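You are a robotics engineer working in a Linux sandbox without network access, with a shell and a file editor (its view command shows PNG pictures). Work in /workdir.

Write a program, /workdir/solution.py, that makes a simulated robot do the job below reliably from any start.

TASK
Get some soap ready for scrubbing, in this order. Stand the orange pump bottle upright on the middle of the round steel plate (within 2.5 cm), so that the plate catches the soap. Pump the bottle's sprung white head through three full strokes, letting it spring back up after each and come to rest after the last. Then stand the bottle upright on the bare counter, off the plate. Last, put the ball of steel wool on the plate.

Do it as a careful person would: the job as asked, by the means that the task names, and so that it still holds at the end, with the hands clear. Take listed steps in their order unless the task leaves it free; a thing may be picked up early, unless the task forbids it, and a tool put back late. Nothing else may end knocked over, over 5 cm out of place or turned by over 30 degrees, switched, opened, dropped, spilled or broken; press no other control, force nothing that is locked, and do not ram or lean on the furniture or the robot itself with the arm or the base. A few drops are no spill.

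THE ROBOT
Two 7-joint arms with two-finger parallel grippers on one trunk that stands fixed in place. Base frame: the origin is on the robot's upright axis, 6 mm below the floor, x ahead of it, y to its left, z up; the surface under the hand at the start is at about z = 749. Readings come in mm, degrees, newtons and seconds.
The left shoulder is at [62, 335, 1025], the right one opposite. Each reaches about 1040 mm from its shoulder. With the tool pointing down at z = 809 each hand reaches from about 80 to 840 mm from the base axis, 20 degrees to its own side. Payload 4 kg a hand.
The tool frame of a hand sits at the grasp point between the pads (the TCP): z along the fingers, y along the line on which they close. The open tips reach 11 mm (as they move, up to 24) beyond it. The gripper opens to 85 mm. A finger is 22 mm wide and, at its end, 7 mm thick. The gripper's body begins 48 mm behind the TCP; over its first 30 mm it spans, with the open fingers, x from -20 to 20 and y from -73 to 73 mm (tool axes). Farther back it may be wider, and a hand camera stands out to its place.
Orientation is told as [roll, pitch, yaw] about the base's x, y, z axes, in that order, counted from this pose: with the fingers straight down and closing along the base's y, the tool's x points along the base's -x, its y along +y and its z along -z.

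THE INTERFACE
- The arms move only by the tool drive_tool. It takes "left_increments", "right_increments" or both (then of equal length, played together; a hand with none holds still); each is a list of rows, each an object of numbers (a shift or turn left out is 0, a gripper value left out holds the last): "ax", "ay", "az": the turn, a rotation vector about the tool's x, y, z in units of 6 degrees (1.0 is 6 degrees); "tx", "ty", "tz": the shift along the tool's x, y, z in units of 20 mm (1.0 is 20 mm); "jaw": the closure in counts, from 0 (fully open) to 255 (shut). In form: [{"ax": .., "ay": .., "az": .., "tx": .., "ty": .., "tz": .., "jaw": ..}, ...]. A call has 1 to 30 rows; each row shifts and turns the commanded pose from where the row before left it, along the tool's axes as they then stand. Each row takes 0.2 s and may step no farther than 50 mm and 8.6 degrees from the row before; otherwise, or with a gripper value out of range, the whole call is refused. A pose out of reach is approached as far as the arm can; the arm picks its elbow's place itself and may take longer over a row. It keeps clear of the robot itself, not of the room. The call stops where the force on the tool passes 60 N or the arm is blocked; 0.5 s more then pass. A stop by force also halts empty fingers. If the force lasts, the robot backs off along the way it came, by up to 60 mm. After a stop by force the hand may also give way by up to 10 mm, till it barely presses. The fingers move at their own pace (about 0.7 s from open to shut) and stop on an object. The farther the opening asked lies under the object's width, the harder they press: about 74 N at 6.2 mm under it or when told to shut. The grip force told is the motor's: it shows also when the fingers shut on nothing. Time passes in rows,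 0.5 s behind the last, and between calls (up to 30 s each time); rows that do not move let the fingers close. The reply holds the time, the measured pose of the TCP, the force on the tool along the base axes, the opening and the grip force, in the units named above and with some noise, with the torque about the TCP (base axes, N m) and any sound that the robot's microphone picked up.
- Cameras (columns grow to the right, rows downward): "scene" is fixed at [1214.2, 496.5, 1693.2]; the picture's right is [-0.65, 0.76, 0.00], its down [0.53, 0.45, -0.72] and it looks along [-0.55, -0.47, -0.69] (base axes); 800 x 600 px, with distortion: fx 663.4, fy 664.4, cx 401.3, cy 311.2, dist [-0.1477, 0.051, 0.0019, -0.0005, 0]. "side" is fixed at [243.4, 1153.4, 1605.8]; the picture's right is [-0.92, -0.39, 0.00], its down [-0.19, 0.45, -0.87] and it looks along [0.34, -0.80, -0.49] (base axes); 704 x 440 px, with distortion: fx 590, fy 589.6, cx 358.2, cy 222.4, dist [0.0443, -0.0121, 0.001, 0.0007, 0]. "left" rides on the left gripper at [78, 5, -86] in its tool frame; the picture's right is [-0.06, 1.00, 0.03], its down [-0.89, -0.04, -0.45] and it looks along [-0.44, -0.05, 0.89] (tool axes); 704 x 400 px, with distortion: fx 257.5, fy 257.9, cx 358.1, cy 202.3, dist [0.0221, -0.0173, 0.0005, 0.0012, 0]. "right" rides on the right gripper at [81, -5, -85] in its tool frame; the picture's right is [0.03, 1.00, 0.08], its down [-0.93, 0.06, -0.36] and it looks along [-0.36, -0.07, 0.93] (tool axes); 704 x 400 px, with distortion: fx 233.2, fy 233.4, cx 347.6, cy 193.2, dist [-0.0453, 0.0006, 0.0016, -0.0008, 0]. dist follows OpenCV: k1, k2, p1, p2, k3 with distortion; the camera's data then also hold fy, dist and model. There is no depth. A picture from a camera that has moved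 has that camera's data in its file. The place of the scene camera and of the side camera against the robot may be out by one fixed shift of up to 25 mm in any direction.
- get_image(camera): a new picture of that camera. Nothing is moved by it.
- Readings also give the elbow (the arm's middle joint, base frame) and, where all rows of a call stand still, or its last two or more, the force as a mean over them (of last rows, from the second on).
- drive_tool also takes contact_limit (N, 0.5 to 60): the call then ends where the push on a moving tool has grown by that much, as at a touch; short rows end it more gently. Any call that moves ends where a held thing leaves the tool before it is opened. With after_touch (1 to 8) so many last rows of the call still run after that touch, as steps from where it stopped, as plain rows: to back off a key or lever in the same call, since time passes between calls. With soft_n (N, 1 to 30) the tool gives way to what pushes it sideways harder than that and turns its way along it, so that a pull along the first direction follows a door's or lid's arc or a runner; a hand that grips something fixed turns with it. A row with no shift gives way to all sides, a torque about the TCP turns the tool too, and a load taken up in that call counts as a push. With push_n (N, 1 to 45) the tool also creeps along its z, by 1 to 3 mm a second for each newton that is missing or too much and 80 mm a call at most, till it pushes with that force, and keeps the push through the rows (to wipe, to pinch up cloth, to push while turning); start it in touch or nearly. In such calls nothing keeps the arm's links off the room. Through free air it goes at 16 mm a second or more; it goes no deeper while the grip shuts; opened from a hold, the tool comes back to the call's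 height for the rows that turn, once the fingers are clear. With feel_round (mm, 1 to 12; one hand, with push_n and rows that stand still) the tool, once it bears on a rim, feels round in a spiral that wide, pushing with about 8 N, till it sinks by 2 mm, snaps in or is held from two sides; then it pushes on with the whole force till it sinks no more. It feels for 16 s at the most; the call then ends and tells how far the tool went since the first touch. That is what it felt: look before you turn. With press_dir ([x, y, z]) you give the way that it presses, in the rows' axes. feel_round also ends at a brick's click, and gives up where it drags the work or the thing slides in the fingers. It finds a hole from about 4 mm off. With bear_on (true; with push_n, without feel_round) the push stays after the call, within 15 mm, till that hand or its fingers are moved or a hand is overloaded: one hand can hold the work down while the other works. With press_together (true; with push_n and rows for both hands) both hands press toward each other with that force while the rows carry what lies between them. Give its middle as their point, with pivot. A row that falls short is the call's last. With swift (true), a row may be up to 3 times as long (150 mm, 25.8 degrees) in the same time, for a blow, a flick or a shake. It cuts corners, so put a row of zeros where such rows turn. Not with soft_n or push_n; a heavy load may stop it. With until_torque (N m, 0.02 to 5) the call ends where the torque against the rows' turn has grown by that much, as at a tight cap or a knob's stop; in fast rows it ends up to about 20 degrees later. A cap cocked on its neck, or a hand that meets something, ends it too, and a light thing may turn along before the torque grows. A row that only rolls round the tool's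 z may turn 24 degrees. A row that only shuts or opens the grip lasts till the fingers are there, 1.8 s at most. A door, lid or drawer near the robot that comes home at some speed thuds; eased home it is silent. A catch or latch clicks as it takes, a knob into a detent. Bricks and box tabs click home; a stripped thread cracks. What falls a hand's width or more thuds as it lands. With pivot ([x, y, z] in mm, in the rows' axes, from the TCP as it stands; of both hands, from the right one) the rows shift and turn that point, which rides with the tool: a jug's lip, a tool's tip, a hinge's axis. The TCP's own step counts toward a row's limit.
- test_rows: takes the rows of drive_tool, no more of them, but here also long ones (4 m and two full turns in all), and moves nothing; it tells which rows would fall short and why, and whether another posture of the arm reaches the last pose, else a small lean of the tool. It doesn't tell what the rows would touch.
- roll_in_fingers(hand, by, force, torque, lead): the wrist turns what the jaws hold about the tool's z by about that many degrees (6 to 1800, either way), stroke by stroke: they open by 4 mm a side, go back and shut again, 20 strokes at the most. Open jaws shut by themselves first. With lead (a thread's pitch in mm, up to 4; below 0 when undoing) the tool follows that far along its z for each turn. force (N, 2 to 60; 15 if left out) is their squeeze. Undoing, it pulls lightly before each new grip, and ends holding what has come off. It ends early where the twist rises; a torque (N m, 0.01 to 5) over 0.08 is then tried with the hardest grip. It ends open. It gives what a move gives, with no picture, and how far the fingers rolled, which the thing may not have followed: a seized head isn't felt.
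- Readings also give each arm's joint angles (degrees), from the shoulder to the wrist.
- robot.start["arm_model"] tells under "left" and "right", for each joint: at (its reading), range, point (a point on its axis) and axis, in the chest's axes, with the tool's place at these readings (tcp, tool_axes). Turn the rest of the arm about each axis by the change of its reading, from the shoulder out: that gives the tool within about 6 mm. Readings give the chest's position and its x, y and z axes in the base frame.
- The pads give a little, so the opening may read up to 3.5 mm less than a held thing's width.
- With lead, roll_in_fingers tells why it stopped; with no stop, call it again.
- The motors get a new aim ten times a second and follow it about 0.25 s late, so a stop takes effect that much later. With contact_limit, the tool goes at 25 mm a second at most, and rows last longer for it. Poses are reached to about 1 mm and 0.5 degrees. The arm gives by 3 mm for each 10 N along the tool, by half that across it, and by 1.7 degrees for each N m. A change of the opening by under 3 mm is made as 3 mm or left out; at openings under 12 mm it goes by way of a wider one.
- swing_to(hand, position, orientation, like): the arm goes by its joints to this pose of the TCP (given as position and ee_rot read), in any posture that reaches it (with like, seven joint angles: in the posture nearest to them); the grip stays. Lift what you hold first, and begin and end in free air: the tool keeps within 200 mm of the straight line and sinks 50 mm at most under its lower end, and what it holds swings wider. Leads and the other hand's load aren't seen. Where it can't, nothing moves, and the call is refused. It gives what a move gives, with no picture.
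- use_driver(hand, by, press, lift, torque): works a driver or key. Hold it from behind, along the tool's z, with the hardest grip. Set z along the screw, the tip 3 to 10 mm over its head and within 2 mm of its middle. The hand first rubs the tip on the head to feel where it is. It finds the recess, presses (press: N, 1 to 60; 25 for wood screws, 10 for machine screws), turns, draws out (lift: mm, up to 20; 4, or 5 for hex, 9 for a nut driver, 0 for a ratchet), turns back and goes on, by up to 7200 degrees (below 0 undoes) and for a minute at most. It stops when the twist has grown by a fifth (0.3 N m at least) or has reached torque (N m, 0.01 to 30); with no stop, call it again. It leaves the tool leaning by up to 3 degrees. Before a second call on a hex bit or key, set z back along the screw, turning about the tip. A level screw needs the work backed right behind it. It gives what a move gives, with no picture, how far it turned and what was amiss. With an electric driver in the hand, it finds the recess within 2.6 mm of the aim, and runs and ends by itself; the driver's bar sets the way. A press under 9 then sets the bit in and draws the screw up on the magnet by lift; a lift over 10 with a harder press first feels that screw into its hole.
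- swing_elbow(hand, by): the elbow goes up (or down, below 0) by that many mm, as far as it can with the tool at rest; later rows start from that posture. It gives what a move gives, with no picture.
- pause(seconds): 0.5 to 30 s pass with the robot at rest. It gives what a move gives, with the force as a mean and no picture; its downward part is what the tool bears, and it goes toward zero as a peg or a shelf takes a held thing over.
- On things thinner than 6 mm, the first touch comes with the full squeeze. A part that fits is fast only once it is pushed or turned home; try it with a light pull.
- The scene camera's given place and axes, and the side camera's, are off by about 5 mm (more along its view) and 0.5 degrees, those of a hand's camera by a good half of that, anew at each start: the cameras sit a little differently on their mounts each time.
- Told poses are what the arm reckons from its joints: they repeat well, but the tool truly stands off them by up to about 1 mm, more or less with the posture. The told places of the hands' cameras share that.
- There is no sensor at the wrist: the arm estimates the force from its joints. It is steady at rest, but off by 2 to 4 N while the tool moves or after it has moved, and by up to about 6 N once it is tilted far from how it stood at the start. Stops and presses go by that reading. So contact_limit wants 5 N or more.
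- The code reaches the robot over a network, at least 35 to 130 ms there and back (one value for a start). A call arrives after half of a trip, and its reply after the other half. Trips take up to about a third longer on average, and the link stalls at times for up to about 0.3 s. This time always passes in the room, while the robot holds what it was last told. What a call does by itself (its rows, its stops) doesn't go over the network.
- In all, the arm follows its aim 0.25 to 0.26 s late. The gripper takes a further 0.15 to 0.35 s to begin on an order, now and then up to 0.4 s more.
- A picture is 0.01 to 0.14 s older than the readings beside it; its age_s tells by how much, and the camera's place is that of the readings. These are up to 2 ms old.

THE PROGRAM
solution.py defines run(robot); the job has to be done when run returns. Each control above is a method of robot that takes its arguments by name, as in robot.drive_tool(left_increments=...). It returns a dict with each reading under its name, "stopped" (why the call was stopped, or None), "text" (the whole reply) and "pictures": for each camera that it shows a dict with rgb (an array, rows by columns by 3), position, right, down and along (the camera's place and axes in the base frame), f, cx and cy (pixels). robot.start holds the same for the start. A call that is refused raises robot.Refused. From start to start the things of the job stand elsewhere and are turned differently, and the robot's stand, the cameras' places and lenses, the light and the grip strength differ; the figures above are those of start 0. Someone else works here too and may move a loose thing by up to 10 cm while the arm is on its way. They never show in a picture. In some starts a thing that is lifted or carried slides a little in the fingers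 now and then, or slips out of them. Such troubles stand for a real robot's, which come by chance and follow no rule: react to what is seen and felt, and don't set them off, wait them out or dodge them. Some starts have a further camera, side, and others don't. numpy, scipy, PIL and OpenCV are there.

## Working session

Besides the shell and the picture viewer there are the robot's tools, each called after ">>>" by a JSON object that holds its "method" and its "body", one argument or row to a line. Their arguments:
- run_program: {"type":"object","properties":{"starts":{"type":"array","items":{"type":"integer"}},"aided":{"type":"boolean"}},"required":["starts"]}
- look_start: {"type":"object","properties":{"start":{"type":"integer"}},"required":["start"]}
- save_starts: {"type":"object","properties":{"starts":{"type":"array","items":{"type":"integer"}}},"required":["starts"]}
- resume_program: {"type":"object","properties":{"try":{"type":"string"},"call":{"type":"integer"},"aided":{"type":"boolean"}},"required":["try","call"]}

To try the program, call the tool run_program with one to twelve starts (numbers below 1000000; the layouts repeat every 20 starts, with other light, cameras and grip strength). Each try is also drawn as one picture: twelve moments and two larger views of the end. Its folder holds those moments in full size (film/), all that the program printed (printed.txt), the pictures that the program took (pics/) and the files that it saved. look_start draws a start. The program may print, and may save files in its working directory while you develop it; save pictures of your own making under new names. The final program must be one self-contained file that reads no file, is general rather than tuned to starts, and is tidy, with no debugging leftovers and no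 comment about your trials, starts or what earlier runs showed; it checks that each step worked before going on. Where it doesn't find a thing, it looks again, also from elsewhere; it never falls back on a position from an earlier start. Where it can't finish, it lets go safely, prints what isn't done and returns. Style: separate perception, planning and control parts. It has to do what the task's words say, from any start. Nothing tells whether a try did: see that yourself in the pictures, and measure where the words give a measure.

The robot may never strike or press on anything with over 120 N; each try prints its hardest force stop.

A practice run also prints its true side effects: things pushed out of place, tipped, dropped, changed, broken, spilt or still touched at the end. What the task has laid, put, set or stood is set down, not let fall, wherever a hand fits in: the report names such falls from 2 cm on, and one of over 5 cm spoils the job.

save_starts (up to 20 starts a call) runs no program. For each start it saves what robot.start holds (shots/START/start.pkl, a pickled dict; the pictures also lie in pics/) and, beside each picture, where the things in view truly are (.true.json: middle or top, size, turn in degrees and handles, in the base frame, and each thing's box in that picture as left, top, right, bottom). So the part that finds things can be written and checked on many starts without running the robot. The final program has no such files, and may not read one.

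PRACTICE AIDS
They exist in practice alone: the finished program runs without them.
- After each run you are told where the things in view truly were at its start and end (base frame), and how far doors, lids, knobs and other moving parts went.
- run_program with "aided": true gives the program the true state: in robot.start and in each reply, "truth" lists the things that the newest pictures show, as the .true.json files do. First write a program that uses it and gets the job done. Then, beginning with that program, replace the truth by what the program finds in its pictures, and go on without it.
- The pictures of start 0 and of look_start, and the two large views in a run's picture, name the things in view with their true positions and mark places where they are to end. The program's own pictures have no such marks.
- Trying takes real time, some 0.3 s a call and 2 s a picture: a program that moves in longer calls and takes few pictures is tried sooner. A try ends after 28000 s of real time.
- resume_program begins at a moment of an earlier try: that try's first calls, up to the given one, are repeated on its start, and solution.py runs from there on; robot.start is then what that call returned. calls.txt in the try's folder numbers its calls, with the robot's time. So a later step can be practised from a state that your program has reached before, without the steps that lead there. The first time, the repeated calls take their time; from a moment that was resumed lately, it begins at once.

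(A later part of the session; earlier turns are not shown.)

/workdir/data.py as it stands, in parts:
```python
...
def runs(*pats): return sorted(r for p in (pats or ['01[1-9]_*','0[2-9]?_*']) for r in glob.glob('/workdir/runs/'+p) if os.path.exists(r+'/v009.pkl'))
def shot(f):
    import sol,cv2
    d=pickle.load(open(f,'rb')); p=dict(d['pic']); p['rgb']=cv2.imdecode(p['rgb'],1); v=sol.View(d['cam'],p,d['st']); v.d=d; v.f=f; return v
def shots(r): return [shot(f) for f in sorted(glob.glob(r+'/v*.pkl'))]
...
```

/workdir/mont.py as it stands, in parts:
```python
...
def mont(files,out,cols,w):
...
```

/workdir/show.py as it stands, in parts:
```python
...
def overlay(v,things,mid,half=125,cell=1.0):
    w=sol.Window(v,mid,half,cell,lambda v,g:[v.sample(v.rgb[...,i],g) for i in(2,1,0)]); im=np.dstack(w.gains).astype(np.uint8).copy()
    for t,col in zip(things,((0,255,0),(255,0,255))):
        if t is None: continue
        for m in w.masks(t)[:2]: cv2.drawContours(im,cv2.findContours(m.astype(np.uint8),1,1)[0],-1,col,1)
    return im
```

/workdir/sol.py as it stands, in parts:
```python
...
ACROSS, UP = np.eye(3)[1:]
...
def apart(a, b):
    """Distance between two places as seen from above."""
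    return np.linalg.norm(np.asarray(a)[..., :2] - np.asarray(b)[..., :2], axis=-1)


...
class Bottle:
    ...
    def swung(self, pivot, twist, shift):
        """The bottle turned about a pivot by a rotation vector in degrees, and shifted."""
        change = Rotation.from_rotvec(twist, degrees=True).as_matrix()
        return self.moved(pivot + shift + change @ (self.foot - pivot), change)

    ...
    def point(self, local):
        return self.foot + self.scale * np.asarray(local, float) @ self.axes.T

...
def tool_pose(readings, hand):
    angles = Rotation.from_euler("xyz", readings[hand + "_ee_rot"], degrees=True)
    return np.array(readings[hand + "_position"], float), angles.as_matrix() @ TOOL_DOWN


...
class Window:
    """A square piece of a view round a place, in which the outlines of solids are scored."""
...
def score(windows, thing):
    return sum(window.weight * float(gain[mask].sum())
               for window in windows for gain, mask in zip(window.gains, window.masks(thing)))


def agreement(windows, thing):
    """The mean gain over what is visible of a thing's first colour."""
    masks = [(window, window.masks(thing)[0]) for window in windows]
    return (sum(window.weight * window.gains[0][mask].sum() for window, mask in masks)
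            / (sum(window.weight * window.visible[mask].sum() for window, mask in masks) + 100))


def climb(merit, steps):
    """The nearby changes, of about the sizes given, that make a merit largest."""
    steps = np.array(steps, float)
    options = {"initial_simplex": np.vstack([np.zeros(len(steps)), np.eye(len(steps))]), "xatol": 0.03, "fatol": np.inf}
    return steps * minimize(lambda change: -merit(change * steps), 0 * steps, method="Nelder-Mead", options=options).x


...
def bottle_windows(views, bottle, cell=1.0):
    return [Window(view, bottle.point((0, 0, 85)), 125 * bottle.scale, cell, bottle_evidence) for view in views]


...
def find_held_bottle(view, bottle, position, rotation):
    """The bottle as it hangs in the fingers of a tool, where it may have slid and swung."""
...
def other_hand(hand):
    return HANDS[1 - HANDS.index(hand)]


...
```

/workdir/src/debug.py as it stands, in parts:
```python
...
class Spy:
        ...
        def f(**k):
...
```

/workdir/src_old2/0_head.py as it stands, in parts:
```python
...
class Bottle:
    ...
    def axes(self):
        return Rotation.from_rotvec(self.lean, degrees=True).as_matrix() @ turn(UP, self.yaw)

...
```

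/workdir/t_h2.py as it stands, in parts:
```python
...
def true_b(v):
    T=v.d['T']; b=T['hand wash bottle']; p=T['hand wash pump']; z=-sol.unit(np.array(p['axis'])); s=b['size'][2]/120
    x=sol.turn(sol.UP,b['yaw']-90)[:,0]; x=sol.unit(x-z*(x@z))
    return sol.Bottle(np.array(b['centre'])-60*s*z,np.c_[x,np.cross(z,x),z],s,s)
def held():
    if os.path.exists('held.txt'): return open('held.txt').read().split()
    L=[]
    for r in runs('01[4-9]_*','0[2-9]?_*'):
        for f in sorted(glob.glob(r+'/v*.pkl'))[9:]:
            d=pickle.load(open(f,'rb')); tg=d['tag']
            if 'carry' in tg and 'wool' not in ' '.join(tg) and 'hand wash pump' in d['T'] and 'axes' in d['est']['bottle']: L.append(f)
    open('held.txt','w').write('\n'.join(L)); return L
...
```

>>> {"method": "run_program", "body": {
  "starts": [200,201,202,203,204,205,206,207,208,209,210,211],
  "aided": true
}}

```text
start 200: the program ran to its end; ended at 185 s after 117 calls; force stops 0; side effects: none; picture: runs/028_start200/film.png
truly, at the start (base frame, mm): hand wash bottle middle [387.0, -227.0, 809.0], turned -39.0 degrees; steel side plate middle [681.0, -195.0, 756.0], turned 94.0 degrees; hand wash pump middle [374.0, -243.0, 898.0], slid to -0.0 (shut 0.0, open 15.0); utility counter top [756.0, -43.0, 749.0], turned 133.0 degrees; steel scourer middle [800.0, 202.0, 765.0]; yard door bolt middle [292.0, -516.0, 1012.0], slid to 0.0 (shut 0.0, open 46.0); lantern charging cradle plug middle [596.0, -479.0, 917.0], turned -137.0 degrees; lantern charger wall switch middle [646.0, -425.0, 921.0], turned to -11.0 degrees (shut -11.0, open 11.0); lantern charging cradle middle [525.0, -308.0, 763.0], turned -137.0 degrees; lantern charging cradle cord middle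 [576.0, -444.0, 792.0]; checked towel middle [557.0, 539.0, 1033.0], its own corners [[655.0, 453.0, 907.0], [485.0, 644.0, 902.0], [455.0, 617.0, 902.0], [634.0, 439.0, 900.0]], 10% lying open
truly, at the end (base frame, mm): hand wash bottle middle [449.0, -194.0, 809.0], turned -40.0 degrees; steel side plate middle [681.0, -195.0, 756.0], turned 94.0 degrees; hand wash pump middle [436.0, -210.0, 898.0], slid to -0.0 (shut 0.0, open 15.0); utility counter top [756.0, -43.0, 749.0], turned 133.0 degrees; steel scourer middle [800.0, 202.0, 765.0]; yard door bolt middle [292.0, -516.0, 1012.0], slid to 0.0 (shut 0.0, open 46.0)
truly, parts that move: hand wash pump slides from 0 (shut) to 15 (open) mm: -0 at the start, -0 to 0.2 on the way, -0 at the end; yard door bolt slides from 0 (shut) to 46 (open) mm: 0 at the start, 0 to 0 on the way, 0 at the end; lantern charger wall switch turns from -11 (shut) to 11 (open) degrees: -11 at the start, -11 to -11 on the way, -11 at the end; laundry cupboard door turns from 0 (shut) to 105 (open) degrees: 9.9 at the start, 9.9 to 9.9 on the way, 9.9 at the end
Done: find the things
Done: feel the counter's height
Done: stand the bottle on the plate
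Done: pump three full strokes
Done: stand the bottle on the bare counter
Done: put the steel wool on the plate
Done: check the result

start 201: the program ran to its end; ended at 138 s after 83 calls; force stops 0; side effects: none; picture: runs/028_start201/film.png
truly, at the start (base frame, mm): hand wash bottle middle [548.0, -170.0, 835.0], turned -112.0 degrees; steel side plate middle [758.0, -307.0, 775.0], turned 79.0 degrees; hand wash pump middle [526.0, -161.0, 937.0], slid to -0.0 (shut 0.0, open 17.0); utility counter top [781.0, -74.0, 767.0], turned 133.0 degrees; steel scourer middle [902.0, 30.0, 785.0]; lantern charger wall switch middle [654.0, -512.0, 942.0], turned to -11.0 degrees (shut -11.0, open 11.0); lantern charging cradle middle [515.0, -378.0, 781.0], turned -137.0 degrees; lantern charging cradle plug middle [596.0, -574.0, 938.0], turned -137.0 degrees; lantern charging cradle cord middle [574.0, -538.0, 806.0]
truly, at the end (base frame, mm): hand wash bottle middle [522.0, -163.0, 835.0], turned -87.0 degrees; steel side plate middle [758.0, -307.0, 775.0], turned 79.0 degrees; hand wash pump middle [498.0, -164.0, 937.0], slid to -0.0 (shut 0.0, open 17.0); utility counter top [781.0, -74.0, 767.0], turned 133.0 degrees; steel scourer middle [902.0, 30.0, 785.0]
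truly, parts that move: hand wash pump slides from 0 (shut) to 17 (open) mm: -0 at the start, -0 to -0 on the way, -0 at the end; lantern charger wall switch turns from -11 (shut) to 11 (open) degrees: -11 at the start, -11 to -11 on the way, -11 at the end; yard door bolt slides from 0 (shut) to 53 (open) mm: 0 at the start, 0 to 0 on the way, 0 at the end; laundry cupboard door turns from 0 (shut) to 105 (open) degrees: 0 at the start, 0 to 0 on the way, 0 at the end
Done: find the things
Done: feel the counter's height
Done: stand the bottle on the plate
Done: pump three full strokes
Done: stand the bottle on the bare counter
Done: put the steel wool on the plate
Done: check the result

start 202: the program ran to its end; ended at 233 s after 142 calls; force stops 0; side effects: none; picture: runs/028_start202/film.png
truly, at the start (base frame, mm): hand wash bottle middle [702.0, -131.0, 927.0], turned 15.0 degrees; steel side plate middle [662.0, 74.0, 867.0], turned -132.0 degrees; hand wash pump middle [708.0, -154.0, 1028.0], slid to -0.0 (shut 0.0, open 17.0); utility counter top [751.0, 42.0, 859.0], turned 139.0 degrees; steel scourer middle [759.0, 225.0, 877.0]; lantern charging cradle middle [524.0, -287.0, 875.0], turned -131.0 degrees; yard door bolt middle [287.0, -552.0, 1162.0], slid to 0.0 (shut 0.0, open 52.0); lantern charger wall switch middle [675.0, -404.0, 1057.0], turned to -11.0 degrees (shut -11.0, open 11.0); lantern charging cradle plug middle [625.0, -472.0, 1052.0], turned -131.0 degrees
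truly, at the end (base frame, mm): hand wash bottle middle [552.0, -82.0, 927.0], turned 35.0 degrees; steel side plate middle [663.0, 73.0, 867.0], turned -132.0 degrees; hand wash pump middle [565.0, -101.0, 1028.0], slid to -0.0 (shut 0.0, open 17.0); utility counter top [751.0, 42.0, 859.0], turned 139.0 degrees; steel scourer middle [759.0, 225.0, 877.0]; yard door bolt middle [287.0, -552.0, 1162.0], slid to 0.0 (shut 0.0, open 52.0); lantern charging cradle plug middle [625.0, -472.0, 1052.0], turned -131.0 degrees; lantern charging cradle middle [524.0, -287.0, 875.0], turned -131.0 degrees; lantern charger wall switch middle [675.0, -404.0, 1057.0], turned to -11.0 degrees (shut -11.0, open 11.0)
truly, parts that move: hand wash pump slides from 0 (shut) to 17 (open) mm: -0 at the start, -0 to -0 on the way, -0 at the end; yard door bolt slides from 0 (shut) to 52 (open) mm: 0 at the start, 0 to 0 on the way, 0 at the end; lantern charger wall switch turns from -11 (shut) to 11 (open) degrees: -11 at the start, -11 to -11 on the way, -11 at the end
Done: find the things
Done: feel the counter's height
Done: stand the bottle on the plate
Done: pump three full strokes
Done: stand the bottle on the bare counter
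Done: put the steel wool on the plate
Done: check the result

start 203: the program ran to its end; ended at 160 s after 93 calls; force stops 0; side effects: none; picture: runs/028_start203/film.png
truly, at the start (base frame, mm): hand wash bottle middle [591.0, 159.0, 943.0], turned -81.0 degrees; steel side plate middle [467.0, 358.0, 883.0], turned 94.0 degrees; hand wash pump middle [568.0, 155.0, 1045.0], slid to -0.0 (shut 0.0, open 17.0); utility counter top [600.0, 428.0, 875.0], turned 174.0 degrees; steel scourer middle [432.0, 585.0, 893.0]; lantern charging cradle middle [602.0, 25.0, 891.0], turned -96.0 degrees; yard door bolt middle [559.0, -329.0, 1183.0], slid to 0.0 (shut 0.0, open 53.0); lantern charging cradle plug middle [792.0, -68.0, 1071.0], turned -96.0 degrees; lantern charger wall switch middle [794.0, 16.0, 1076.0], turned to -11.0 degrees (shut -11.0, open 11.0); checked towel middle [-7.0, 775.0, 1211.0], its own corners [[142.0, 775.0, 1069.0], [-146.0, 810.0, 1062.0], [-155.0, 764.0, 1060.0], [133.0, 750.0, 1056.0]], 9% lying open
truly, at the end (base frame, mm): hand wash bottle middle [506.0, 181.0, 943.0], turned -79.0 degrees; steel side plate middle [467.0, 358.0, 883.0], turned 94.0 degrees; hand wash pump middle [483.0, 176.0, 1045.0], slid to -0.0 (shut 0.0, open 17.0); utility counter top [600.0, 428.0, 875.0], turned 174.0 degrees; steel scourer middle [432.0, 585.0, 893.0]; yard door bolt middle [559.0, -329.0, 1183.0], slid to 0.0 (shut 0.0, open 53.0); washing powder box middle [732.0, 496.0, 1006.0], turned -125.0 degrees
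truly, parts that move: hand wash pump slides from 0 (shut) to 17 (open) mm: -0 at the start, -0 to 3.5 on the way, -0 at the end; yard door bolt slides from 0 (shut) to 53 (open) mm: 0 at the start, 0 to 0 on the way, 0 at the end; lantern charger wall switch turns from -11 (shut) to 11 (open) degrees: -11 at the start, -11 to -11 on the way, -11 at the end
Done: find the things
Done: feel the counter's height
Done: stand the bottle on the plate
Done: pump three full strokes
Done: stand the bottle on the bare counter
Done: put the steel wool on the plate
Done: check the result

start 204: the program ran to its end; ended at 139 s after 82 calls; force stops 0; side effects: none; picture: runs/028_start204/film.png
truly, at the start (base frame, mm): hand wash bottle middle [702.0, -89.0, 824.0], turned 32.0 degrees; steel side plate middle [591.0, 62.0, 771.0], turned 43.0 degrees; hand wash pump middle [713.0, -107.0, 914.0], slid to -0.0 (shut 0.0, open 15.0); utility counter top [734.0, 45.0, 763.0], turned 140.0 degrees; steel scourer middle [786.0, 223.0, 780.0]; yard door bolt middle [324.0, -489.0, 1037.0], slid to 0.0 (shut 0.0, open 47.0); lantern charger wall switch middle [670.0, -354.0, 942.0], turned to -11.0 degrees (shut -11.0, open 11.0); lantern charging cradle plug middle [626.0, -415.0, 937.0], turned -130.0 degrees; lantern charging cradle middle [533.0, -251.0, 778.0], turned -130.0 degrees; checked towel middle [462.0, 606.0, 1061.0], its own corners [[571.0, 532.0, 936.0], [378.0, 702.0, 929.0], [348.0, 673.0, 927.0], [552.0, 518.0, 923.0]], 9% lying open; lantern charging cradle cord middle [602.0, -381.0, 809.0]
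truly, at the end (base frame, mm): hand wash bottle middle [695.0, -73.0, 824.0], turned 33.0 degrees; steel side plate middle [591.0, 62.0, 771.0], turned 43.0 degrees; hand wash pump middle [706.0, -90.0, 914.0], slid to -0.0 (shut 0.0, open 15.0); utility counter top [734.0, 45.0, 763.0], turned 140.0 degrees; steel scourer middle [786.0, 223.0, 780.0]; yard door bolt middle [324.0, -489.0, 1037.0], slid to 0.0 (shut 0.0, open 47.0)
truly, parts that move: hand wash pump slides from 0 (shut) to 15 (open) mm: -0 at the start, -0 to -0 on the way, -0 at the end; yard door bolt slides from 0 (shut) to 47 (open) mm: 0 at the start, 0 to 0 on the way, 0 at the end; lantern charger wall switch turns from -11 (shut) to 11 (open) degrees: -11 at the start, -11 to -11 on the way, -11 at the end; top utility drawer slides from 0 (shut) to 300 (open) mm: 0 at the start, 0 to 0 on the way, 0 at the end
Done: find the things
Done: feel the counter's height
Done: stand the bottle on the plate
Done: pump three full strokes
Done: stand the bottle on the bare counter
Done: put the steel wool on the plate
Done: check the result

start 205: the program ran to its end; ended at 172 s after 92 calls; force stops 0; side effects: none; picture: runs/028_start205/film.png
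truly, at the start (base frame, mm): hand wash bottle middle [287.0, -227.0, 753.0], turned -125.0 degrees; steel side plate middle [648.0, 57.0, 699.0], turned -118.0 degrees; hand wash pump middle [270.0, -215.0, 844.0], slid to -0.0 (shut 0.0, open 15.0); utility counter top [720.0, -28.0, 692.0], turned 136.0 degrees; steel scourer middle [809.0, 107.0, 708.0]; lantern charger wall switch middle [625.0, -424.0, 853.0], turned to -11.0 degrees (shut -11.0, open 11.0); lantern charging cradle plug middle [576.0, -482.0, 849.0], turned -134.0 degrees; lantern charging cradle middle [496.0, -311.0, 705.0], turned -134.0 degrees; lantern charging cradle cord middle [556.0, -450.0, 729.0]
truly, at the end (base frame, mm): hand wash bottle middle [629.0, -109.0, 753.0], turned -178.0 degrees; steel side plate middle [648.0, 57.0, 699.0], turned -118.0 degrees; hand wash pump middle [628.0, -88.0, 844.0], slid to -0.0 (shut 0.0, open 15.0); utility counter top [720.0, -28.0, 692.0], turned 136.0 degrees; steel scourer middle [809.0, 107.0, 708.0]
truly, parts that move: hand wash pump slides from 0 (shut) to 15 (open) mm: -0 at the start, -0 to -0 on the way, -0 at the end; lantern charger wall switch turns from -11 (shut) to 11 (open) degrees: -11 at the start, -11 to -11 on the way, -11 at the end; yard door bolt slides from 0 (shut) to 47 (open) mm: 0 at the start, 0 to 0 on the way, 0 at the end; laundry cupboard door turns from 0 (shut) to 105 (open) degrees: 0 at the start, 0 to 0 on the way, 0 at the end; top utility drawer slides from 0 (shut) to 302 (open) mm: 0 at the start, 0 to 0 on the way, 0 at the end
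Done: find the things
Done: feel the counter's height
Done: stand the bottle on the plate
Done: pump three full strokes
Done: stand the bottle on the bare counter
Done: put the steel wool on the plate
Done: check the result

start 206: the program ran to its end; ended at 137 s after 77 calls; force stops 0; side effects: none; picture: runs/028_start206/film.png
truly, at the start (base frame, mm): hand wash bottle middle [510.0, -89.0, 880.0], turned 97.0 degrees; steel side plate middle [663.0, 163.0, 821.0], turned -143.0 degrees; hand wash pump middle [532.0, -86.0, 980.0], slid to -0.0 (shut 0.0, open 17.0); utility counter top [764.0, 76.0, 813.0], turned 140.0 degrees; steel scourer middle [921.0, 223.0, 831.0]; yard door bolt middle [312.0, -514.0, 1105.0], slid to 0.0 (shut 0.0, open 52.0); lantern charging cradle middle [543.0, -251.0, 829.0], turned -130.0 degrees; lantern charging cradle plug middle [645.0, -432.0, 999.0], turned -130.0 degrees
truly, at the end (base frame, mm): hand wash bottle middle [582.0, 5.0, 880.0], turned 98.0 degrees; steel side plate middle [663.0, 163.0, 821.0], turned -143.0 degrees; hand wash pump middle [605.0, 8.0, 980.0], slid to -0.0 (shut 0.0, open 17.0); utility counter top [764.0, 76.0, 813.0], turned 140.0 degrees; steel scourer middle [921.0, 223.0, 831.0]; yard door bolt middle [312.0, -514.0, 1105.0], slid to 0.0 (shut 0.0, open 52.0)
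truly, parts that move: hand wash pump slides from 0 (shut) to 17 (open) mm: -0 at the start, -0 to -0 on the way, -0 at the end; yard door bolt slides from 0 (shut) to 52 (open) mm: 0 at the start, 0 to 0 on the way, 0 at the end; lantern charger wall switch turns from -11 (shut) to 11 (open) degrees: -11 at the start, -11 to -11 on the way, -11 at the end; top utility drawer slides from 0 (shut) to 331 (open) mm: 28.9 at the start, 28.9 to 28.9 on the way, 28.9 at the end
Done: find the things
Done: feel the counter's height
Done: stand the bottle on the plate
Done: pump three full strokes
Done: stand the bottle on the bare counter
Done: put the steel wool on the plate
Done: check the result

start 207: the program ran to its end; ended at 221 s after 128 calls; force stops 0; side effects: none; picture: runs/028_start207/film.png
truly, at the start (base frame, mm): hand wash bottle middle [411.0, -149.0, 787.0], turned -80.0 degrees; steel side plate middle [703.0, -122.0, 731.0], turned -88.0 degrees; hand wash pump middle [390.0, -152.0, 880.0], slid to -0.0 (shut 0.0, open 15.0); utility counter top [731.0, 52.0, 724.0], turned 142.0 degrees; steel scourer middle [629.0, 150.0, 741.0]; yard door bolt middle [324.0, -512.0, 979.0], slid to 0.0 (shut 0.0, open 48.0); lantern charging cradle plug middle [634.0, -426.0, 886.0], turned -128.0 degrees; lantern charger wall switch middle [677.0, -362.0, 890.0], turned to -11.0 degrees (shut -11.0, open 11.0); lantern charging cradle middle [533.0, -260.0, 738.0], turned -128.0 degrees; lantern charging cradle cord middle [609.0, -395.0, 763.0]
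truly, at the end (base frame, mm): hand wash bottle middle [417.0, -173.0, 787.0], turned -85.0 degrees; steel side plate middle [704.0, -122.0, 731.0], turned -88.0 degrees; hand wash pump middle [395.0, -175.0, 880.0], slid to -0.0 (shut 0.0, open 15.0); utility counter top [731.0, 52.0, 724.0], turned 142.0 degrees; steel scourer middle [629.0, 150.0, 741.0]; yard door bolt middle [324.0, -512.0, 979.0], slid to 0.0 (shut 0.0, open 48.0)
truly, parts that move: hand wash pump slides from 0 (shut) to 15 (open) mm: -0 at the start, -0 to -0 on the way, -0 at the end; yard door bolt slides from 0 (shut) to 48 (open) mm: 0 at the start, 0 to 0 on the way, 0 at the end; lantern charger wall switch turns from -11 (shut) to 11 (open) degrees: -11 at the start, -11 to -11 on the way, -11 at the end; laundry cupboard door turns from 0 (shut) to 105 (open) degrees: 0 at the start, 0 to 0 on the way, 0 at the end
Done: find the things
Done: feel the counter's height
Done: stand the bottle on the plate
Done: pump three full strokes
Done: stand the bottle on the bare counter
Done: put the steel wool on the plate
Done: check the result

start 208: the program ran to its end; ended at 144 s after 87 calls; force stops 0; side effects: none; picture: runs/028_start208/film.png
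truly, at the start (base frame, mm): hand wash bottle middle [375.0, -242.0, 824.0], turned 107.0 degrees; steel side plate middle [732.0, -179.0, 769.0], turned 109.0 degrees; hand wash pump middle [395.0, -235.0, 916.0], slid to -0.0 (shut 0.0, open 15.0); utility counter top [775.0, -15.0, 762.0], turned 133.0 degrees; steel scourer middle [699.0, 87.0, 779.0]; yard door bolt middle [301.0, -507.0, 1030.0], slid to 0.0 (shut 0.0, open 48.0); lantern charging cradle plug middle [613.0, -466.0, 933.0], turned -137.0 degrees; lantern charger wall switch middle [665.0, -410.0, 937.0], turned to -11.0 degrees (shut -11.0, open 11.0); lantern charging cradle middle [539.0, -290.0, 777.0], turned -137.0 degrees; lantern charging cradle cord middle [593.0, -430.0, 805.0]
truly, at the end (base frame, mm): hand wash bottle middle [435.0, -189.0, 824.0], turned 107.0 degrees; steel side plate middle [732.0, -179.0, 769.0], turned 109.0 degrees; hand wash pump middle [455.0, -183.0, 916.0], slid to -0.0 (shut 0.0, open 15.0); utility counter top [775.0, -15.0, 762.0], turned 133.0 degrees; steel scourer middle [699.0, 87.0, 779.0]; checked towel middle [565.0, 582.0, 1049.0], its own corners [[670.0, 493.0, 920.0], [490.0, 683.0, 908.0], [461.0, 668.0, 921.0], [645.0, 484.0, 911.0]], 9% lying open; yard door bolt middle [301.0, -507.0, 1030.0], slid to 0.0 (shut 0.0, open 48.0)
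truly, parts that move: hand wash pump slides from 0 (shut) to 15 (open) mm: -0 at the start, -0 to -0 on the way, -0 at the end; yard door bolt slides from 0 (shut) to 48 (open) mm: 0 at the start, 0 to 0 on the way, 0 at the end; lantern charger wall switch turns from -11 (shut) to 11 (open) degrees: -11 at the start, -11 to -11 on the way, -11 at the end
Done: find the things
Done: feel the counter's height
Done: stand the bottle on the plate
Done: pump three full strokes
Done: stand the bottle on the bare counter
Done: put the steel wool on the plate
Done: check the result

start 209: the program ran to its end; ended at 207 s after 108 calls; force stops 0; side effects: none; picture: runs/028_start209/film.png
truly, at the start (base frame, mm): hand wash bottle middle [710.0, 241.0, 842.0], turned -101.0 degrees; steel side plate middle [396.0, 402.0, 784.0], turned 167.0 degrees; hand wash pump middle [688.0, 245.0, 942.0], slid to -0.0 (shut 0.0, open 16.0); utility counter top [550.0, 472.0, 776.0], turned 176.0 degrees; steel scourer middle [550.0, 660.0, 794.0]; yard door bolt middle [531.0, -267.0, 1048.0], slid to 0.0 (shut 0.0, open 51.0); lantern charging cradle middle [563.0, 79.0, 791.0], turned -94.0 degrees; lantern charging cradle plug middle [751.0, -6.0, 949.0], turned -94.0 degrees; lantern charger wall switch middle [750.0, 76.0, 953.0], turned to -11.0 degrees (shut -11.0, open 11.0); washing powder box middle [651.0, 529.0, 892.0], turned -149.0 degrees; lantern charging cradle cord middle [710.0, 6.0, 817.0]
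truly, at the end (base frame, mm): hand wash bottle middle [399.0, 122.0, 842.0], turned -168.0 degrees; steel side plate middle [396.0, 402.0, 784.0], turned 167.0 degrees; hand wash pump middle [394.0, 144.0, 942.0], slid to -0.0 (shut 0.0, open 16.0); utility counter top [550.0, 472.0, 776.0], turned 176.0 degrees; steel scourer middle [550.0, 660.0, 794.0]; yard door bolt middle [531.0, -267.0, 1048.0], slid to 0.0 (shut 0.0, open 51.0)
truly, parts that move: hand wash pump slides from 0 (shut) to 16 (open) mm: -0 at the start, -0 to -0 on the way, -0 at the end; yard door bolt slides from 0 (shut) to 51 (open) mm: 0 at the start, 0 to 0 on the way, 0 at the end; lantern charger wall switch turns from -11 (shut) to 11 (open) degrees: -11 at the start, -11 to -11 on the way, -11 at the end; laundry cupboard door turns from 0 (shut) to 105 (open) degrees: 0 at the start, 0 to 0 on the way, 0 at the end; bag clip arm turns from 0 (shut) to 60 (open) degrees: -0 at the start, -0 to -0 on the way, -0 at the end; top utility drawer slides from 0 (shut) to 329 (open) mm: 54.5 at the start, 54.5 to 54.5 on the way, 54.5 at the end
Done: find the things
Done: feel the counter's height
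Done: stand the bottle on the plate
Done: pump three full strokes
Done: stand the bottle on the bare counter
Done: put the steel wool on the plate
Done: check the result

start 210: the program ran to its end; ended at 133 s after 78 calls; force stops 0; side effects: none; picture: runs/028_start210/film.png
truly, at the start (base frame, mm): hand wash bottle middle [553.0, -101.0, 936.0], turned 78.0 degrees; steel side plate middle [729.0, -2.0, 877.0], turned 134.0 degrees; hand wash pump middle [576.0, -105.0, 1037.0], slid to -0.0 (shut 0.0, open 17.0); utility counter top [789.0, -68.0, 868.0], turned 137.0 degrees; steel scourer middle [959.0, 66.0, 887.0]; lantern charging cradle middle [552.0, -387.0, 885.0], turned -133.0 degrees; lantern charger wall switch middle [698.0, -508.0, 1067.0], turned to -11.0 degrees (shut -11.0, open 11.0); lantern charging cradle plug middle [646.0, -573.0, 1062.0], turned -133.0 degrees
truly, at the end (base frame, mm): hand wash bottle middle [598.0, -124.0, 936.0], turned 79.0 degrees; steel side plate middle [729.0, -2.0, 877.0], turned 134.0 degrees; hand wash pump middle [620.0, -128.0, 1037.0], slid to -0.0 (shut 0.0, open 17.0); utility counter top [789.0, -68.0, 868.0], turned 137.0 degrees; steel scourer middle [959.0, 66.0, 887.0]; yard door bolt middle [307.0, -641.0, 1173.0], slid to 0.0 (shut 0.0, open 52.0)
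truly, parts that move: hand wash pump slides from 0 (shut) to 17 (open) mm: -0 at the start, -0 to -0 on the way, -0 at the end; lantern charger wall switch turns from -11 (shut) to 11 (open) degrees: -11 at the start, -11 to -11 on the way, -11 at the end; yard door bolt slides from 0 (shut) to 52 (open) mm: 0 at the start, 0 to 0 on the way, 0 at the end; top utility drawer slides from 0 (shut) to 333 (open) mm: 0 at the start, 0 to 0 on the way, 0 at the end
Done: find the things
Done: feel the counter's height
Done: stand the bottle on the plate
Done: pump three full strokes
Done: stand the bottle on the bare counter
Done: put the steel wool on the plate
Done: check the result

start 211: the program ran to its end; ended at 178 s after 106 calls; force stops 0; side effects: hand wash pump was pressed out of turn; hand wash pump was not taken as far as it goes; picture: runs/028_start211/film.png
truly, at the start (base frame, mm): hand wash bottle middle [602.0, -76.0, 777.0], turned -177.0 degrees; steel side plate middle [730.0, 86.0, 722.0], turned 46.0 degrees; hand wash pump middle [600.0, -55.0, 869.0], slid to -0.0 (shut 0.0, open 15.0); utility counter top [748.0, 48.0, 715.0], turned 139.0 degrees; steel scourer middle [837.0, 184.0, 732.0]; lantern charger wall switch middle [674.0, -358.0, 882.0], turned to -11.0 degrees (shut -11.0, open 11.0); lantern charging cradle plug middle [628.0, -419.0, 878.0], turned -131.0 degrees; lantern charging cradle middle [537.0, -250.0, 729.0], turned -131.0 degrees; lantern charging cradle cord middle [605.0, -387.0, 754.0]; checked towel middle [483.0, 625.0, 982.0], its own corners [[595.0, 547.0, 853.0], [398.0, 718.0, 841.0], [370.0, 700.0, 852.0], [572.0, 534.0, 842.0]], 9% lying open; yard door bolt middle [319.0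, -488.0, 970.0], slid to 0.0 (shut 0.0, open 48.0)
truly, at the end (base frame, mm): hand wash bottle middle [633.0, -57.0, 777.0], turned -149.0 degrees; steel side plate middle [730.0, 86.0, 722.0], turned 46.0 degrees; hand wash pump middle [622.0, -39.0, 869.0], slid to -0.0 (shut 0.0, open 15.0); utility counter top [748.0, 48.0, 715.0], turned 139.0 degrees; steel scourer middle [837.0, 184.0, 732.0]; yard door bolt middle [319.0, -488.0, 970.0], slid to 0.0 (shut 0.0, open 48.0)
truly, parts that move: hand wash pump slides from 0 (shut) to 15 (open) mm: -0 at the start, -0 to 13.4 on the way, -0 at the end; lantern charger wall switch turns from -11 (shut) to 11 (open) degrees: -11 at the start, -11 to -11 on the way, -11 at the end; yard door bolt slides from 0 (shut) to 48 (open) mm: 0 at the start, 0 to 0 on the way, 0 at the end; laundry cupboard door turns from 0 (shut) to 105 (open) degrees: 0 at the start, 0 to 0 on the way, 0 at the end; top utility drawer slides from 0 (shut) to 305 (open) mm: 0 at the start, 0 to 0 on the way, 0 at the end
Done: find the things
Done: feel the counter's height
Done: stand the bottle on the plate
Done: pump three full strokes
Done: stand the bottle on the bare counter
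Done: put the steel wool on the plate
Done: check the result
```

```bash
cd /workdir && export OMP_NUM_THREADS=1 && cat > t_h3.py <<'E'
from t_h2 import *; import cv2
def cases(pat='028_*'):
    C=[]
    for r in runs(*pat.split()):
        ref={};cur={}
        for v in shots(r)[9:]:
            tg=v.d['tag']
            if tg[-1]=='take': ref={**ref,v.d['cam']:v}
            elif tg[-1]=='check_goal':
                cur[v.d['cam']]=v
                if tg[-2]=='check_goal': C.append((v.d['cam'],ref,cur)); cur={}
    return C
if __name__=='__main__':
    from show import overlay; from mont import mont
    C=cases(); print(len(C)); ims=[]; seen=set()
    for h,ref,cur in C:
        if ref[h].f in seen: continue
        seen.add(ref[h].f); t=true_b(cur[h])
        for c in ('scene',sol.other_hand(h)): ims.append(overlay(cur[c],[t],t.point((0,0,80)),130,1.5))
    mont(ims,'m1.png',12,150); print(len(ims))
E
python3 t_h3.py
```

```text
31
50
```

View /workdir/m1.png

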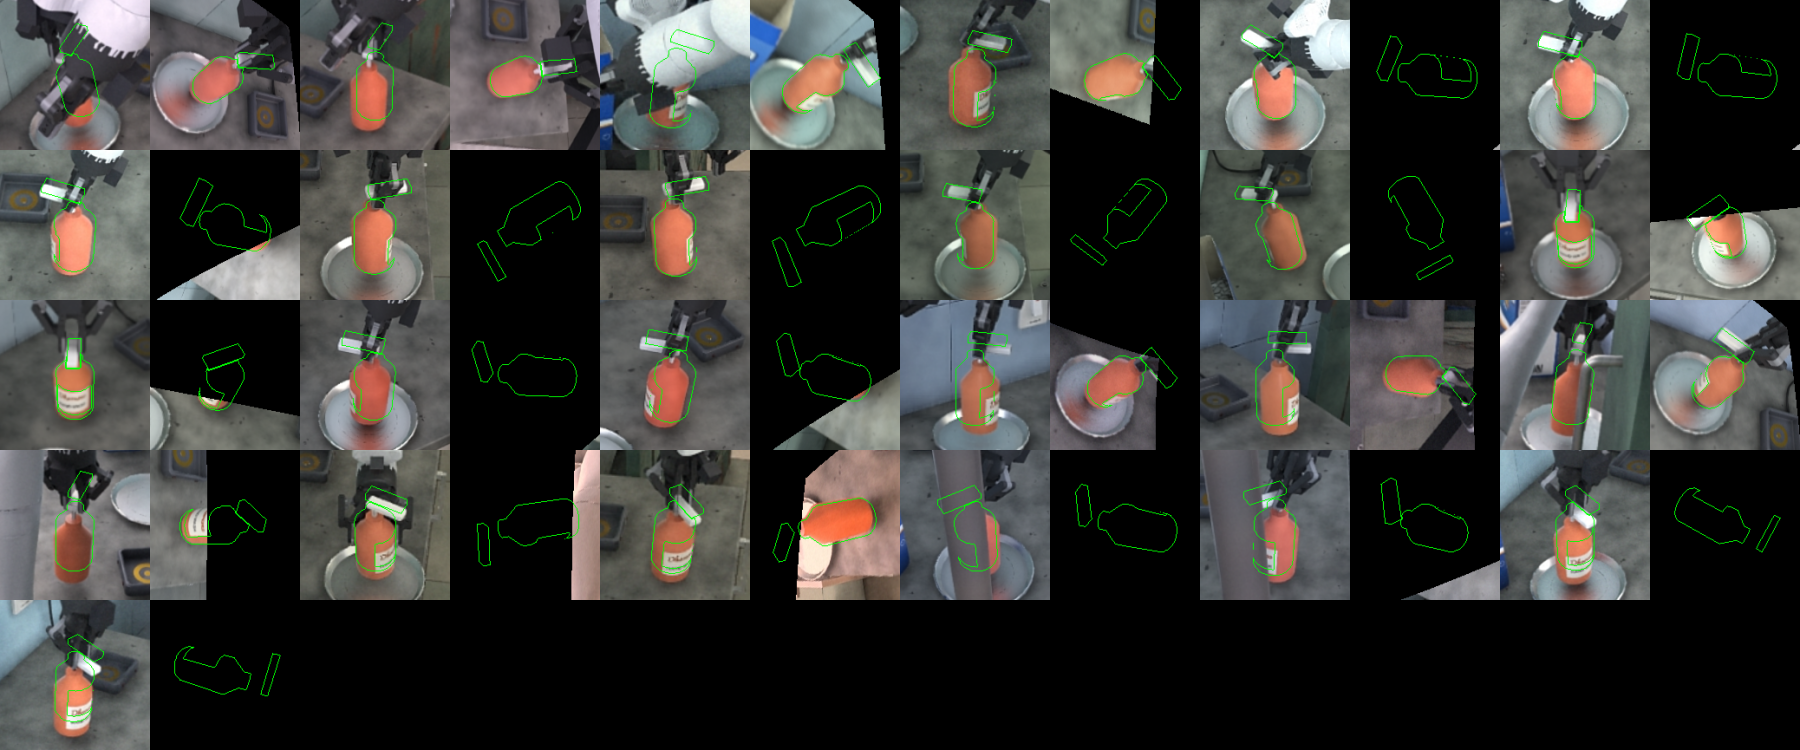

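```bash
cd /workdir && export OMP_NUM_THREADS=1 && cat > t_h4.py <<'E'
from t_h3 import *; from sol import climb,score,agreement,bottle_windows,UP
import copy,sys
def camera_error(view,bottle):
    windows=bottle_windows([view],bottle); across=windows[0].axes[:2]; seen=bottle
    for step in (12,4):
        by=climb(lambda by: score(windows,replace(seen,foot=seen.foot+by@across)),(step,step))
        seen=replace(seen,foot=seen.foot+by@across)
    return bottle.foot-seen.foot, agreement(windows,seen)
def fit(views,bottle,P,R,own,pr,clear):
    ch=lambda by: bottle.swung(P,by[3]*R[:,1],by[:3])
    W=bottle_windows(views,bottle)
    for w in W: w.weight=1
    W[0].weight=own
    W=W[:1]+[w for w in W[1:] if agreement([w],bottle)>clear]
    x=np.zeros(4)
    for st in (1.5,0.6): x=x+climb(lambda by: score(W,ch(x+by))-(x+by)**2@pr,st*np.array((4,4,-6,8)))
    return ch(x)
C=cases(); D=[]; E={}; last=None
for h,ref,cur in C:
    r=ref[h].f.split('/')[3]
    if r!=last: E={'left':np.zeros(3),'right':np.zeros(3)}; last=r
    ag={}
    for c in ref:
        if c not in sol.HANDS:
            e,a=camera_error(ref[c],est(ref[c])); ag[c]=round(a,2)
            if a>0.6: E[c]=e
    V=[cur[h]]
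    for c in E:
        if c!=h: v=copy.copy(cur[c]); v.origin=v.origin+E[c]; V.append(v)
    D.append((cur[h].f[14:-4],V,est(cur[h]),true_b(cur[h]),sol.tool_pose(cur[h].d['st'],h),ag))
def err(b,t): return [sol.apart(b.foot,t.foot),b.foot[2]-t.foot[2],np.degrees(np.arccos(min(1,b.axes[:,2]@t.axes[:,2])))]
if __name__=='__main__':
    A=[]
    for n,V,e,t,(P,R),ag in D:
        o=[err(b,t) for b in (e,sol.find_held_bottle(V[0],e,P,R),fit(V,e,P,R,1,(2,2,2,.6),-1),fit(V,e,P,R,.5,(1,1,1,.6),-1),fit(V,e,P,R,.5,(1,1,.5,.6),0))]; A.append(o)
        print(n[9:],*[np.round(x).astype(int) for x in o],[float(x) for x in ag.values()],len(V))
    A=np.array(A); print(np.sqrt((A**2).mean(0))); print(A.mean(0)[:,1])
E
python3 t_h4.py
```

```text
200/v022 [21 10  8] [5 9 2] [ 6 -2  1] [ 7 -3  2] [ 6 -3  1] [0.8999999761581421, 0.8899999856948853] 4
200/v026 [6 8 2] [7 6 3] [ 3 -8  0] [  3 -11   1] [ 4 -8  0] [0.8999999761581421, 0.8899999856948853] 4
200/v047 [ 2 17  0] [ 3 10  2] [1 4 0] [1 5 1] [1 4 1] [0.8600000143051147, 0.8700000047683716] 4
200/v051 [3 9 2] [4 5 2] [1 5 1] [3 6 1] [2 6 1] [0.8600000143051147, 0.8700000047683716] 4
201/v022 [2 6 1] [8 4 3] [ 4 -1  1] [ 3 -1  1] [ 3 -2  1] [0.8299999833106995, 0.41999998688697815] 3
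201/v034 [20 15  7] [ 2 14  2] [2 0 1] [ 2 -1  0] [ 2 -1  0] [-0.20000000298023224, 0.11999999731779099] 3
201/v038 [ 3 14  2] [ 5 13  2] [2 1 0] [1 0 0] [ 1 -1  0] [-0.20000000298023224, 0.11999999731779099] 3
202/v036 [4 0 0] [18 -3  7] [14 -7  4] [15 -7  4] [ 16 -11   4] [0.6299999952316284, -0.75] 3
202/v050 [2 9 0] [9 5 4] [2 3 1] [3 4 2] [2 4 1] [0.75, 0.7300000190734863] 4
202/v062 [10  2  3] [12 -6  4] [ 7 -1  2] [6 0 2] [7 0 3] [0.7400000095367432, 0.6499999761581421] 4
203/v022 [ 7 -1  0] [8 0 0] [8 1 1] [8 1 1] [8 1 1] [0.8399999737739563, 0.8199999928474426] 4
203/v043 [6 5 1] [6 3 1] [ 7 -1  1] [ 7 -1  1] [ 7 -1  1] [0.800000011920929, 0.7400000095367432] 4
204/v022 [3 1 1] [ 5 -1  1] [ 6 -1  1] [ 6 -2  1] [ 7 -2  2] [0.800000011920929, 0.8700000047683716] 4
204/v034 [24 11  8] [ 6 10  2] [2 2 0] [2 2 0] [2 2 0] [0.7799999713897705, 0.8100000023841858] 4
204/v038 [ 5 11  2] [3 6 0] [3 2 0] [2 2 0] [2 2 0] [0.7799999713897705, 0.8100000023841858] 4
205/v027 [5 1 2] [6 1 1] [6 4 1] [6 5 0] [7 4 1] [0.8199999928474426, 0.5699999928474426] 3
205/v039 [ 7 12  0] [2 6 1] [ 2 -1  2] [ 2 -1  2] [ 2 -2  2] [0.6200000047683716, 0.12999999523162842] 3
206/v022 [ 1 10  0] [6 1 3] [ 3 -1  1] [ 4 -3  1] [ 5 -5  1] [0.7900000214576721, 0.7200000286102295] 4
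206/v034 [ 7 13  0] [3 4 1] [8 0 0] [9 1 1] [9 1 1] [0.7699999809265137, 0.6700000166893005] 4
207/v022 [1 8 0] [1 6 1] [2 1 0] [4 1 1] [3 0 1] [0.8700000047683716, -0.5699999928474426] 3
207/v052 [19  6  8] [2 6 1] [2 0 0] [3 1 0] [3 1 0] [0.800000011920929, 0.7400000095367432] 4
208/v022 [19  9  7] [4 8 1] [5 4 2] [5 4 2] [5 4 1] [0.8600000143051147, 0.8299999833106995] 4
208/v026 [3 8 2] [5 7 3] [4 2 1] [4 1 0] [4 1 0] [0.8600000143051147, 0.8299999833106995] 4
208/v038 [1 8 0] [1 3 0] [0 1 0] [0 1 0] [0 0 0] [0.30000001192092896, 0.7900000214576721] 4
209/v031 [ 4 -2  5] [ 6  1 10] [20  8 21] [22  5 17] [5 1 8] [-0.9399999976158142, -0.3199999928474426] 2
209/v043 [24 14  6] [2 6 1] [4 0 0] [5 1 0] [5 0 0] [0.7400000095367432, 0.7200000286102295] 4
209/v047 [2 6 1] [ 1 -4  0] [ 6 -2  1] [ 7 -1  1] [ 7 -1  0] [0.7400000095367432, 0.7200000286102295] 4
210/v022 [5 7 1] [7 6 2] [6 4 1] [7 3 1] [5 4 1] [0.6700000166893005, 0.8299999833106995] 4
210/v034 [17  7  6] [9 2 3] [5 0 1] [5 1 1] [5 1 1] [-0.05999999865889549, 0.8199999928474426] 4
211/v022 [19 18  4] [ 6 16  1] [6 3 0] [5 3 0] [5 3 0] [0.8100000023841858, 0.8199999928474426] 4
211/v043 [27  8  7] [4 6 0] [6 0 0] [7 0 0] [6 0 0] [0.7699999809265137, 0.6499999761581421] 4
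[[12.2  9.5  4. ]
 [ 6.4  6.9  2.9]
 [ 6.3  3.2  3.9]
 [ 6.7  3.5  3.3]
 [ 5.6  3.4  1.9]]
[8.1 4.9 0.7 0.5 0.1]
```

```bash
cd /workdir && export OMP_NUM_THREADS=1 && cat > t_tmp.py <<'E'
from t_h4 import *; from show import overlay; from mont import mont
ims=[]
for n,V,e,t,(P,R),ag in D:
    if n[9:] in ('202/v036','200/v026','209/v031','200/v051'):
        b=fit(V,e,P,R,1,(2,2,2,.6),-1); row=[]
        for v in V:
            row.append(overlay(v,[t,b],t.point((0,0,80)),130,1))
            w=sol.Window(v,t.point((0,0,80)),130,1,sol.bottle_evidence); row.append(np.clip(127+127*np.dstack(w.gains[::-1]),0,255).astype(np.uint8))
        ims+=row+[row[0]*0]*(8-len(row))
mont(ims,'m1.png',8,220)
E
python3 t_tmp.py
```

```text
(no output)
```

View /workdir/m1.png

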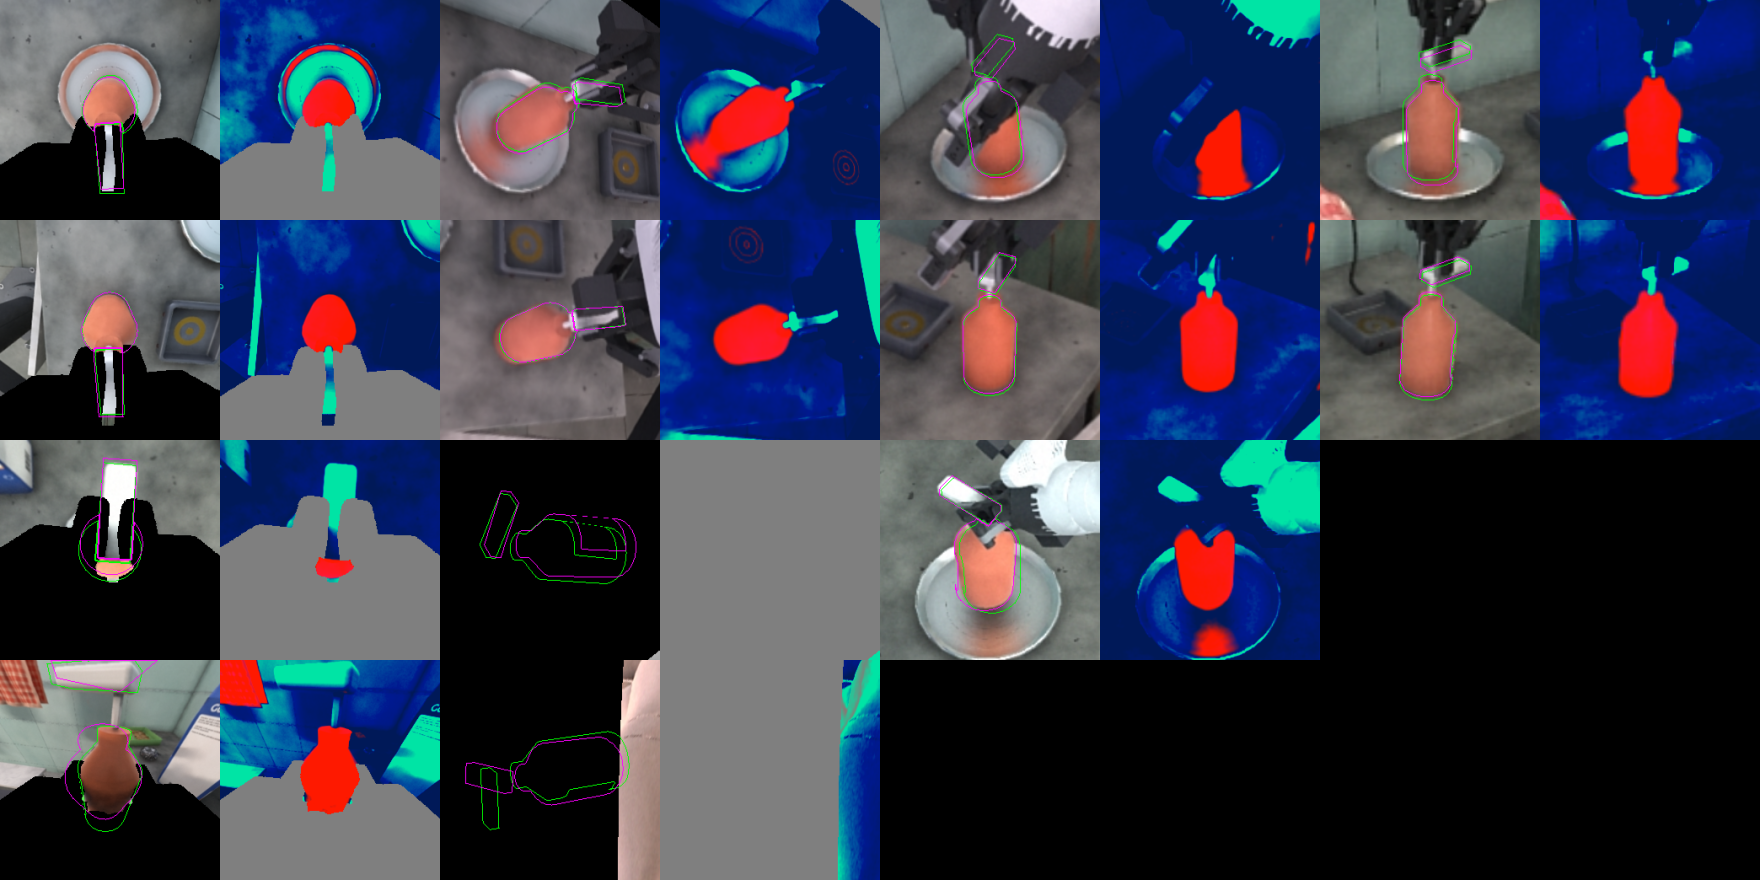

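```bash
cd /workdir && export OMP_NUM_THREADS=1 && cat > t_tmp.py <<'E'
from t_h4 import *
from multiprocessing import Pool
D2=[]
for f in held():
    v=shot(f); D2.append((f[14:-4],[v],est(v),true_b(v),sol.tool_pose(v.d['st'],v.d['cam']),0))
D1=[(n,V[:3],*r) for n,V,*r in D]
def fit(views,bottle,P,R,own,sig,passes):
    ch=lambda by: bottle.swung(P,by[3]*R[:,1],R@by[:3])
    W=bottle_windows(views,bottle)
    for w in W: w.weight=1
    W[0].weight=own
    x=np.zeros(4); pw,sig=sig[0],np.array(sig[1:])
    for st in passes: x=x+climb(lambda by: score(W,ch(x+by))-100*np.sum(np.abs((x+by)/sig)**pw),st*np.array((4,3,6,8)))
    return ch(x)
def go(k):
    s=str(k)
    for DD in (D,D1,D2):
        A=np.array([err(fit(V,e,P,R,*k),t) for n,V,e,t,(P,R),ag in DD]); s+=f'\n    rms {np.sqrt((A**2).mean(0))} max {A.max(0)} zmin {A[:,1].min():.0f} z>5 {(A[:,1]>5).sum()}'
    return s
for s in Pool(2).map(go,[(1,(2,7,7,7,13),(1,)),(1,(3,9,5,10,8),(1,)),(1,(3,9,5,10,8),(1.5,.6)),(.5,(3,9,5,10,8),(1,)),(.5,(3,8,4,10,7),(1.5,.6)),(.5,(2,7,4,9,9),(1,)),(.3,(3,9,5,11,9),(1,)),(.5,(4,11,5,13,9),(1,))]): print(s)
E
python3 t_tmp.py
```

```text
(1, (2, 7, 7, 7, 13), (1,))
    rms [6.4 3.2 4. ] max [18.9  7.9 20.7] zmin -8 z>5 1
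    rms [6.4 3.9 4. ] max [18.9  7.9 20.7] zmin -9 z>5 5
    rms [7.8 4.4 4. ] max [42.4 24.3 37. ] zmin -10 z>5 7
(1, (3, 9, 5, 10, 8), (1,))
    rms [5.9 2.8 2.6] max [15.5  5.  12.3] zmin -9 z>5 1
    rms [6.1 3.4 2.6] max [15.5  6.  12.3] zmin -9 z>5 2
    rms [6.7 4.5 2.6] max [35.1 17.7 11.3] zmin -10 z>5 7
(1, (3, 9, 5, 10, 8), (1.5, 0.6))
    rms [5.8 2.9 2.4] max [15.1  4.8 11.8] zmin -9 z>5 0
    rms [5.9 3.4 2.4] max [15.1  7.  11.8] zmin -9 z>5 2
    rms [6.8 4.5 2.7] max [39.9 19.3 15.6] zmin -11 z>5 6
(0.5, (3, 9, 5, 10, 8), (1,))
    rms [6.3 3.3 2.4] max [17.8  6.3 12.1] zmin -8 z>5 3
    rms [6.7 3.9 2.5] max [17.8  9.4 12.1] zmin -8 z>5 5
    rms [7.4 4.2 2.6] max [42.9 18.2 12.3] zmin -9 z>5 7
(0.5, (3, 8, 4, 10, 7), (1.5, 0.6))
    rms [6.  2.9 2.3] max [15.7  6.7 10.8] zmin -7 z>5 2
    rms [6.3 3.6 2.3] max [15.7  8.6 10.8] zmin -8 z>5 4
    rms [7.4 4.2 2.6] max [44.1 18.7 12.1] zmin -10 z>5 6
(0.5, (2, 7, 4, 9, 9), (1,))
    rms [6.  3.1 2.5] max [16.7  5.8 12.3] zmin -10 z>5 1
    rms [6.  3.7 2.5] max [16.7  6.2 12.3] zmin -13 z>5 2
    rms [7.2 3.9 2.6] max [43.  18.1 11.9] zmin -8 z>5 9
(0.3, (3, 9, 5, 11, 9), (1,))
    rms [6.4 3.1 2.5] max [19.5  6.5 12.2] zmin -9 z>5 1
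    rms [6.9 3.9 2.5] max [19.5 10.9 12.2] zmin -8 z>5 3
    rms [7.6 4.  2.7] max [45.2 18.1 13. ] zmin -9 z>5 8
(0.5, (4, 11, 5, 13, 9), (1,))
    rms [6.3 3.3 2.5] max [17.9  6.3 12.1] zmin -9 z>5 2
    rms [6.7 3.8 2.5] max [17.9  8.3 12.1] zmin -9 z>5 4
    rms [6.7 4.7 2.4] max [39.9 19.3 10.4] zmin -12 z>5 8
```

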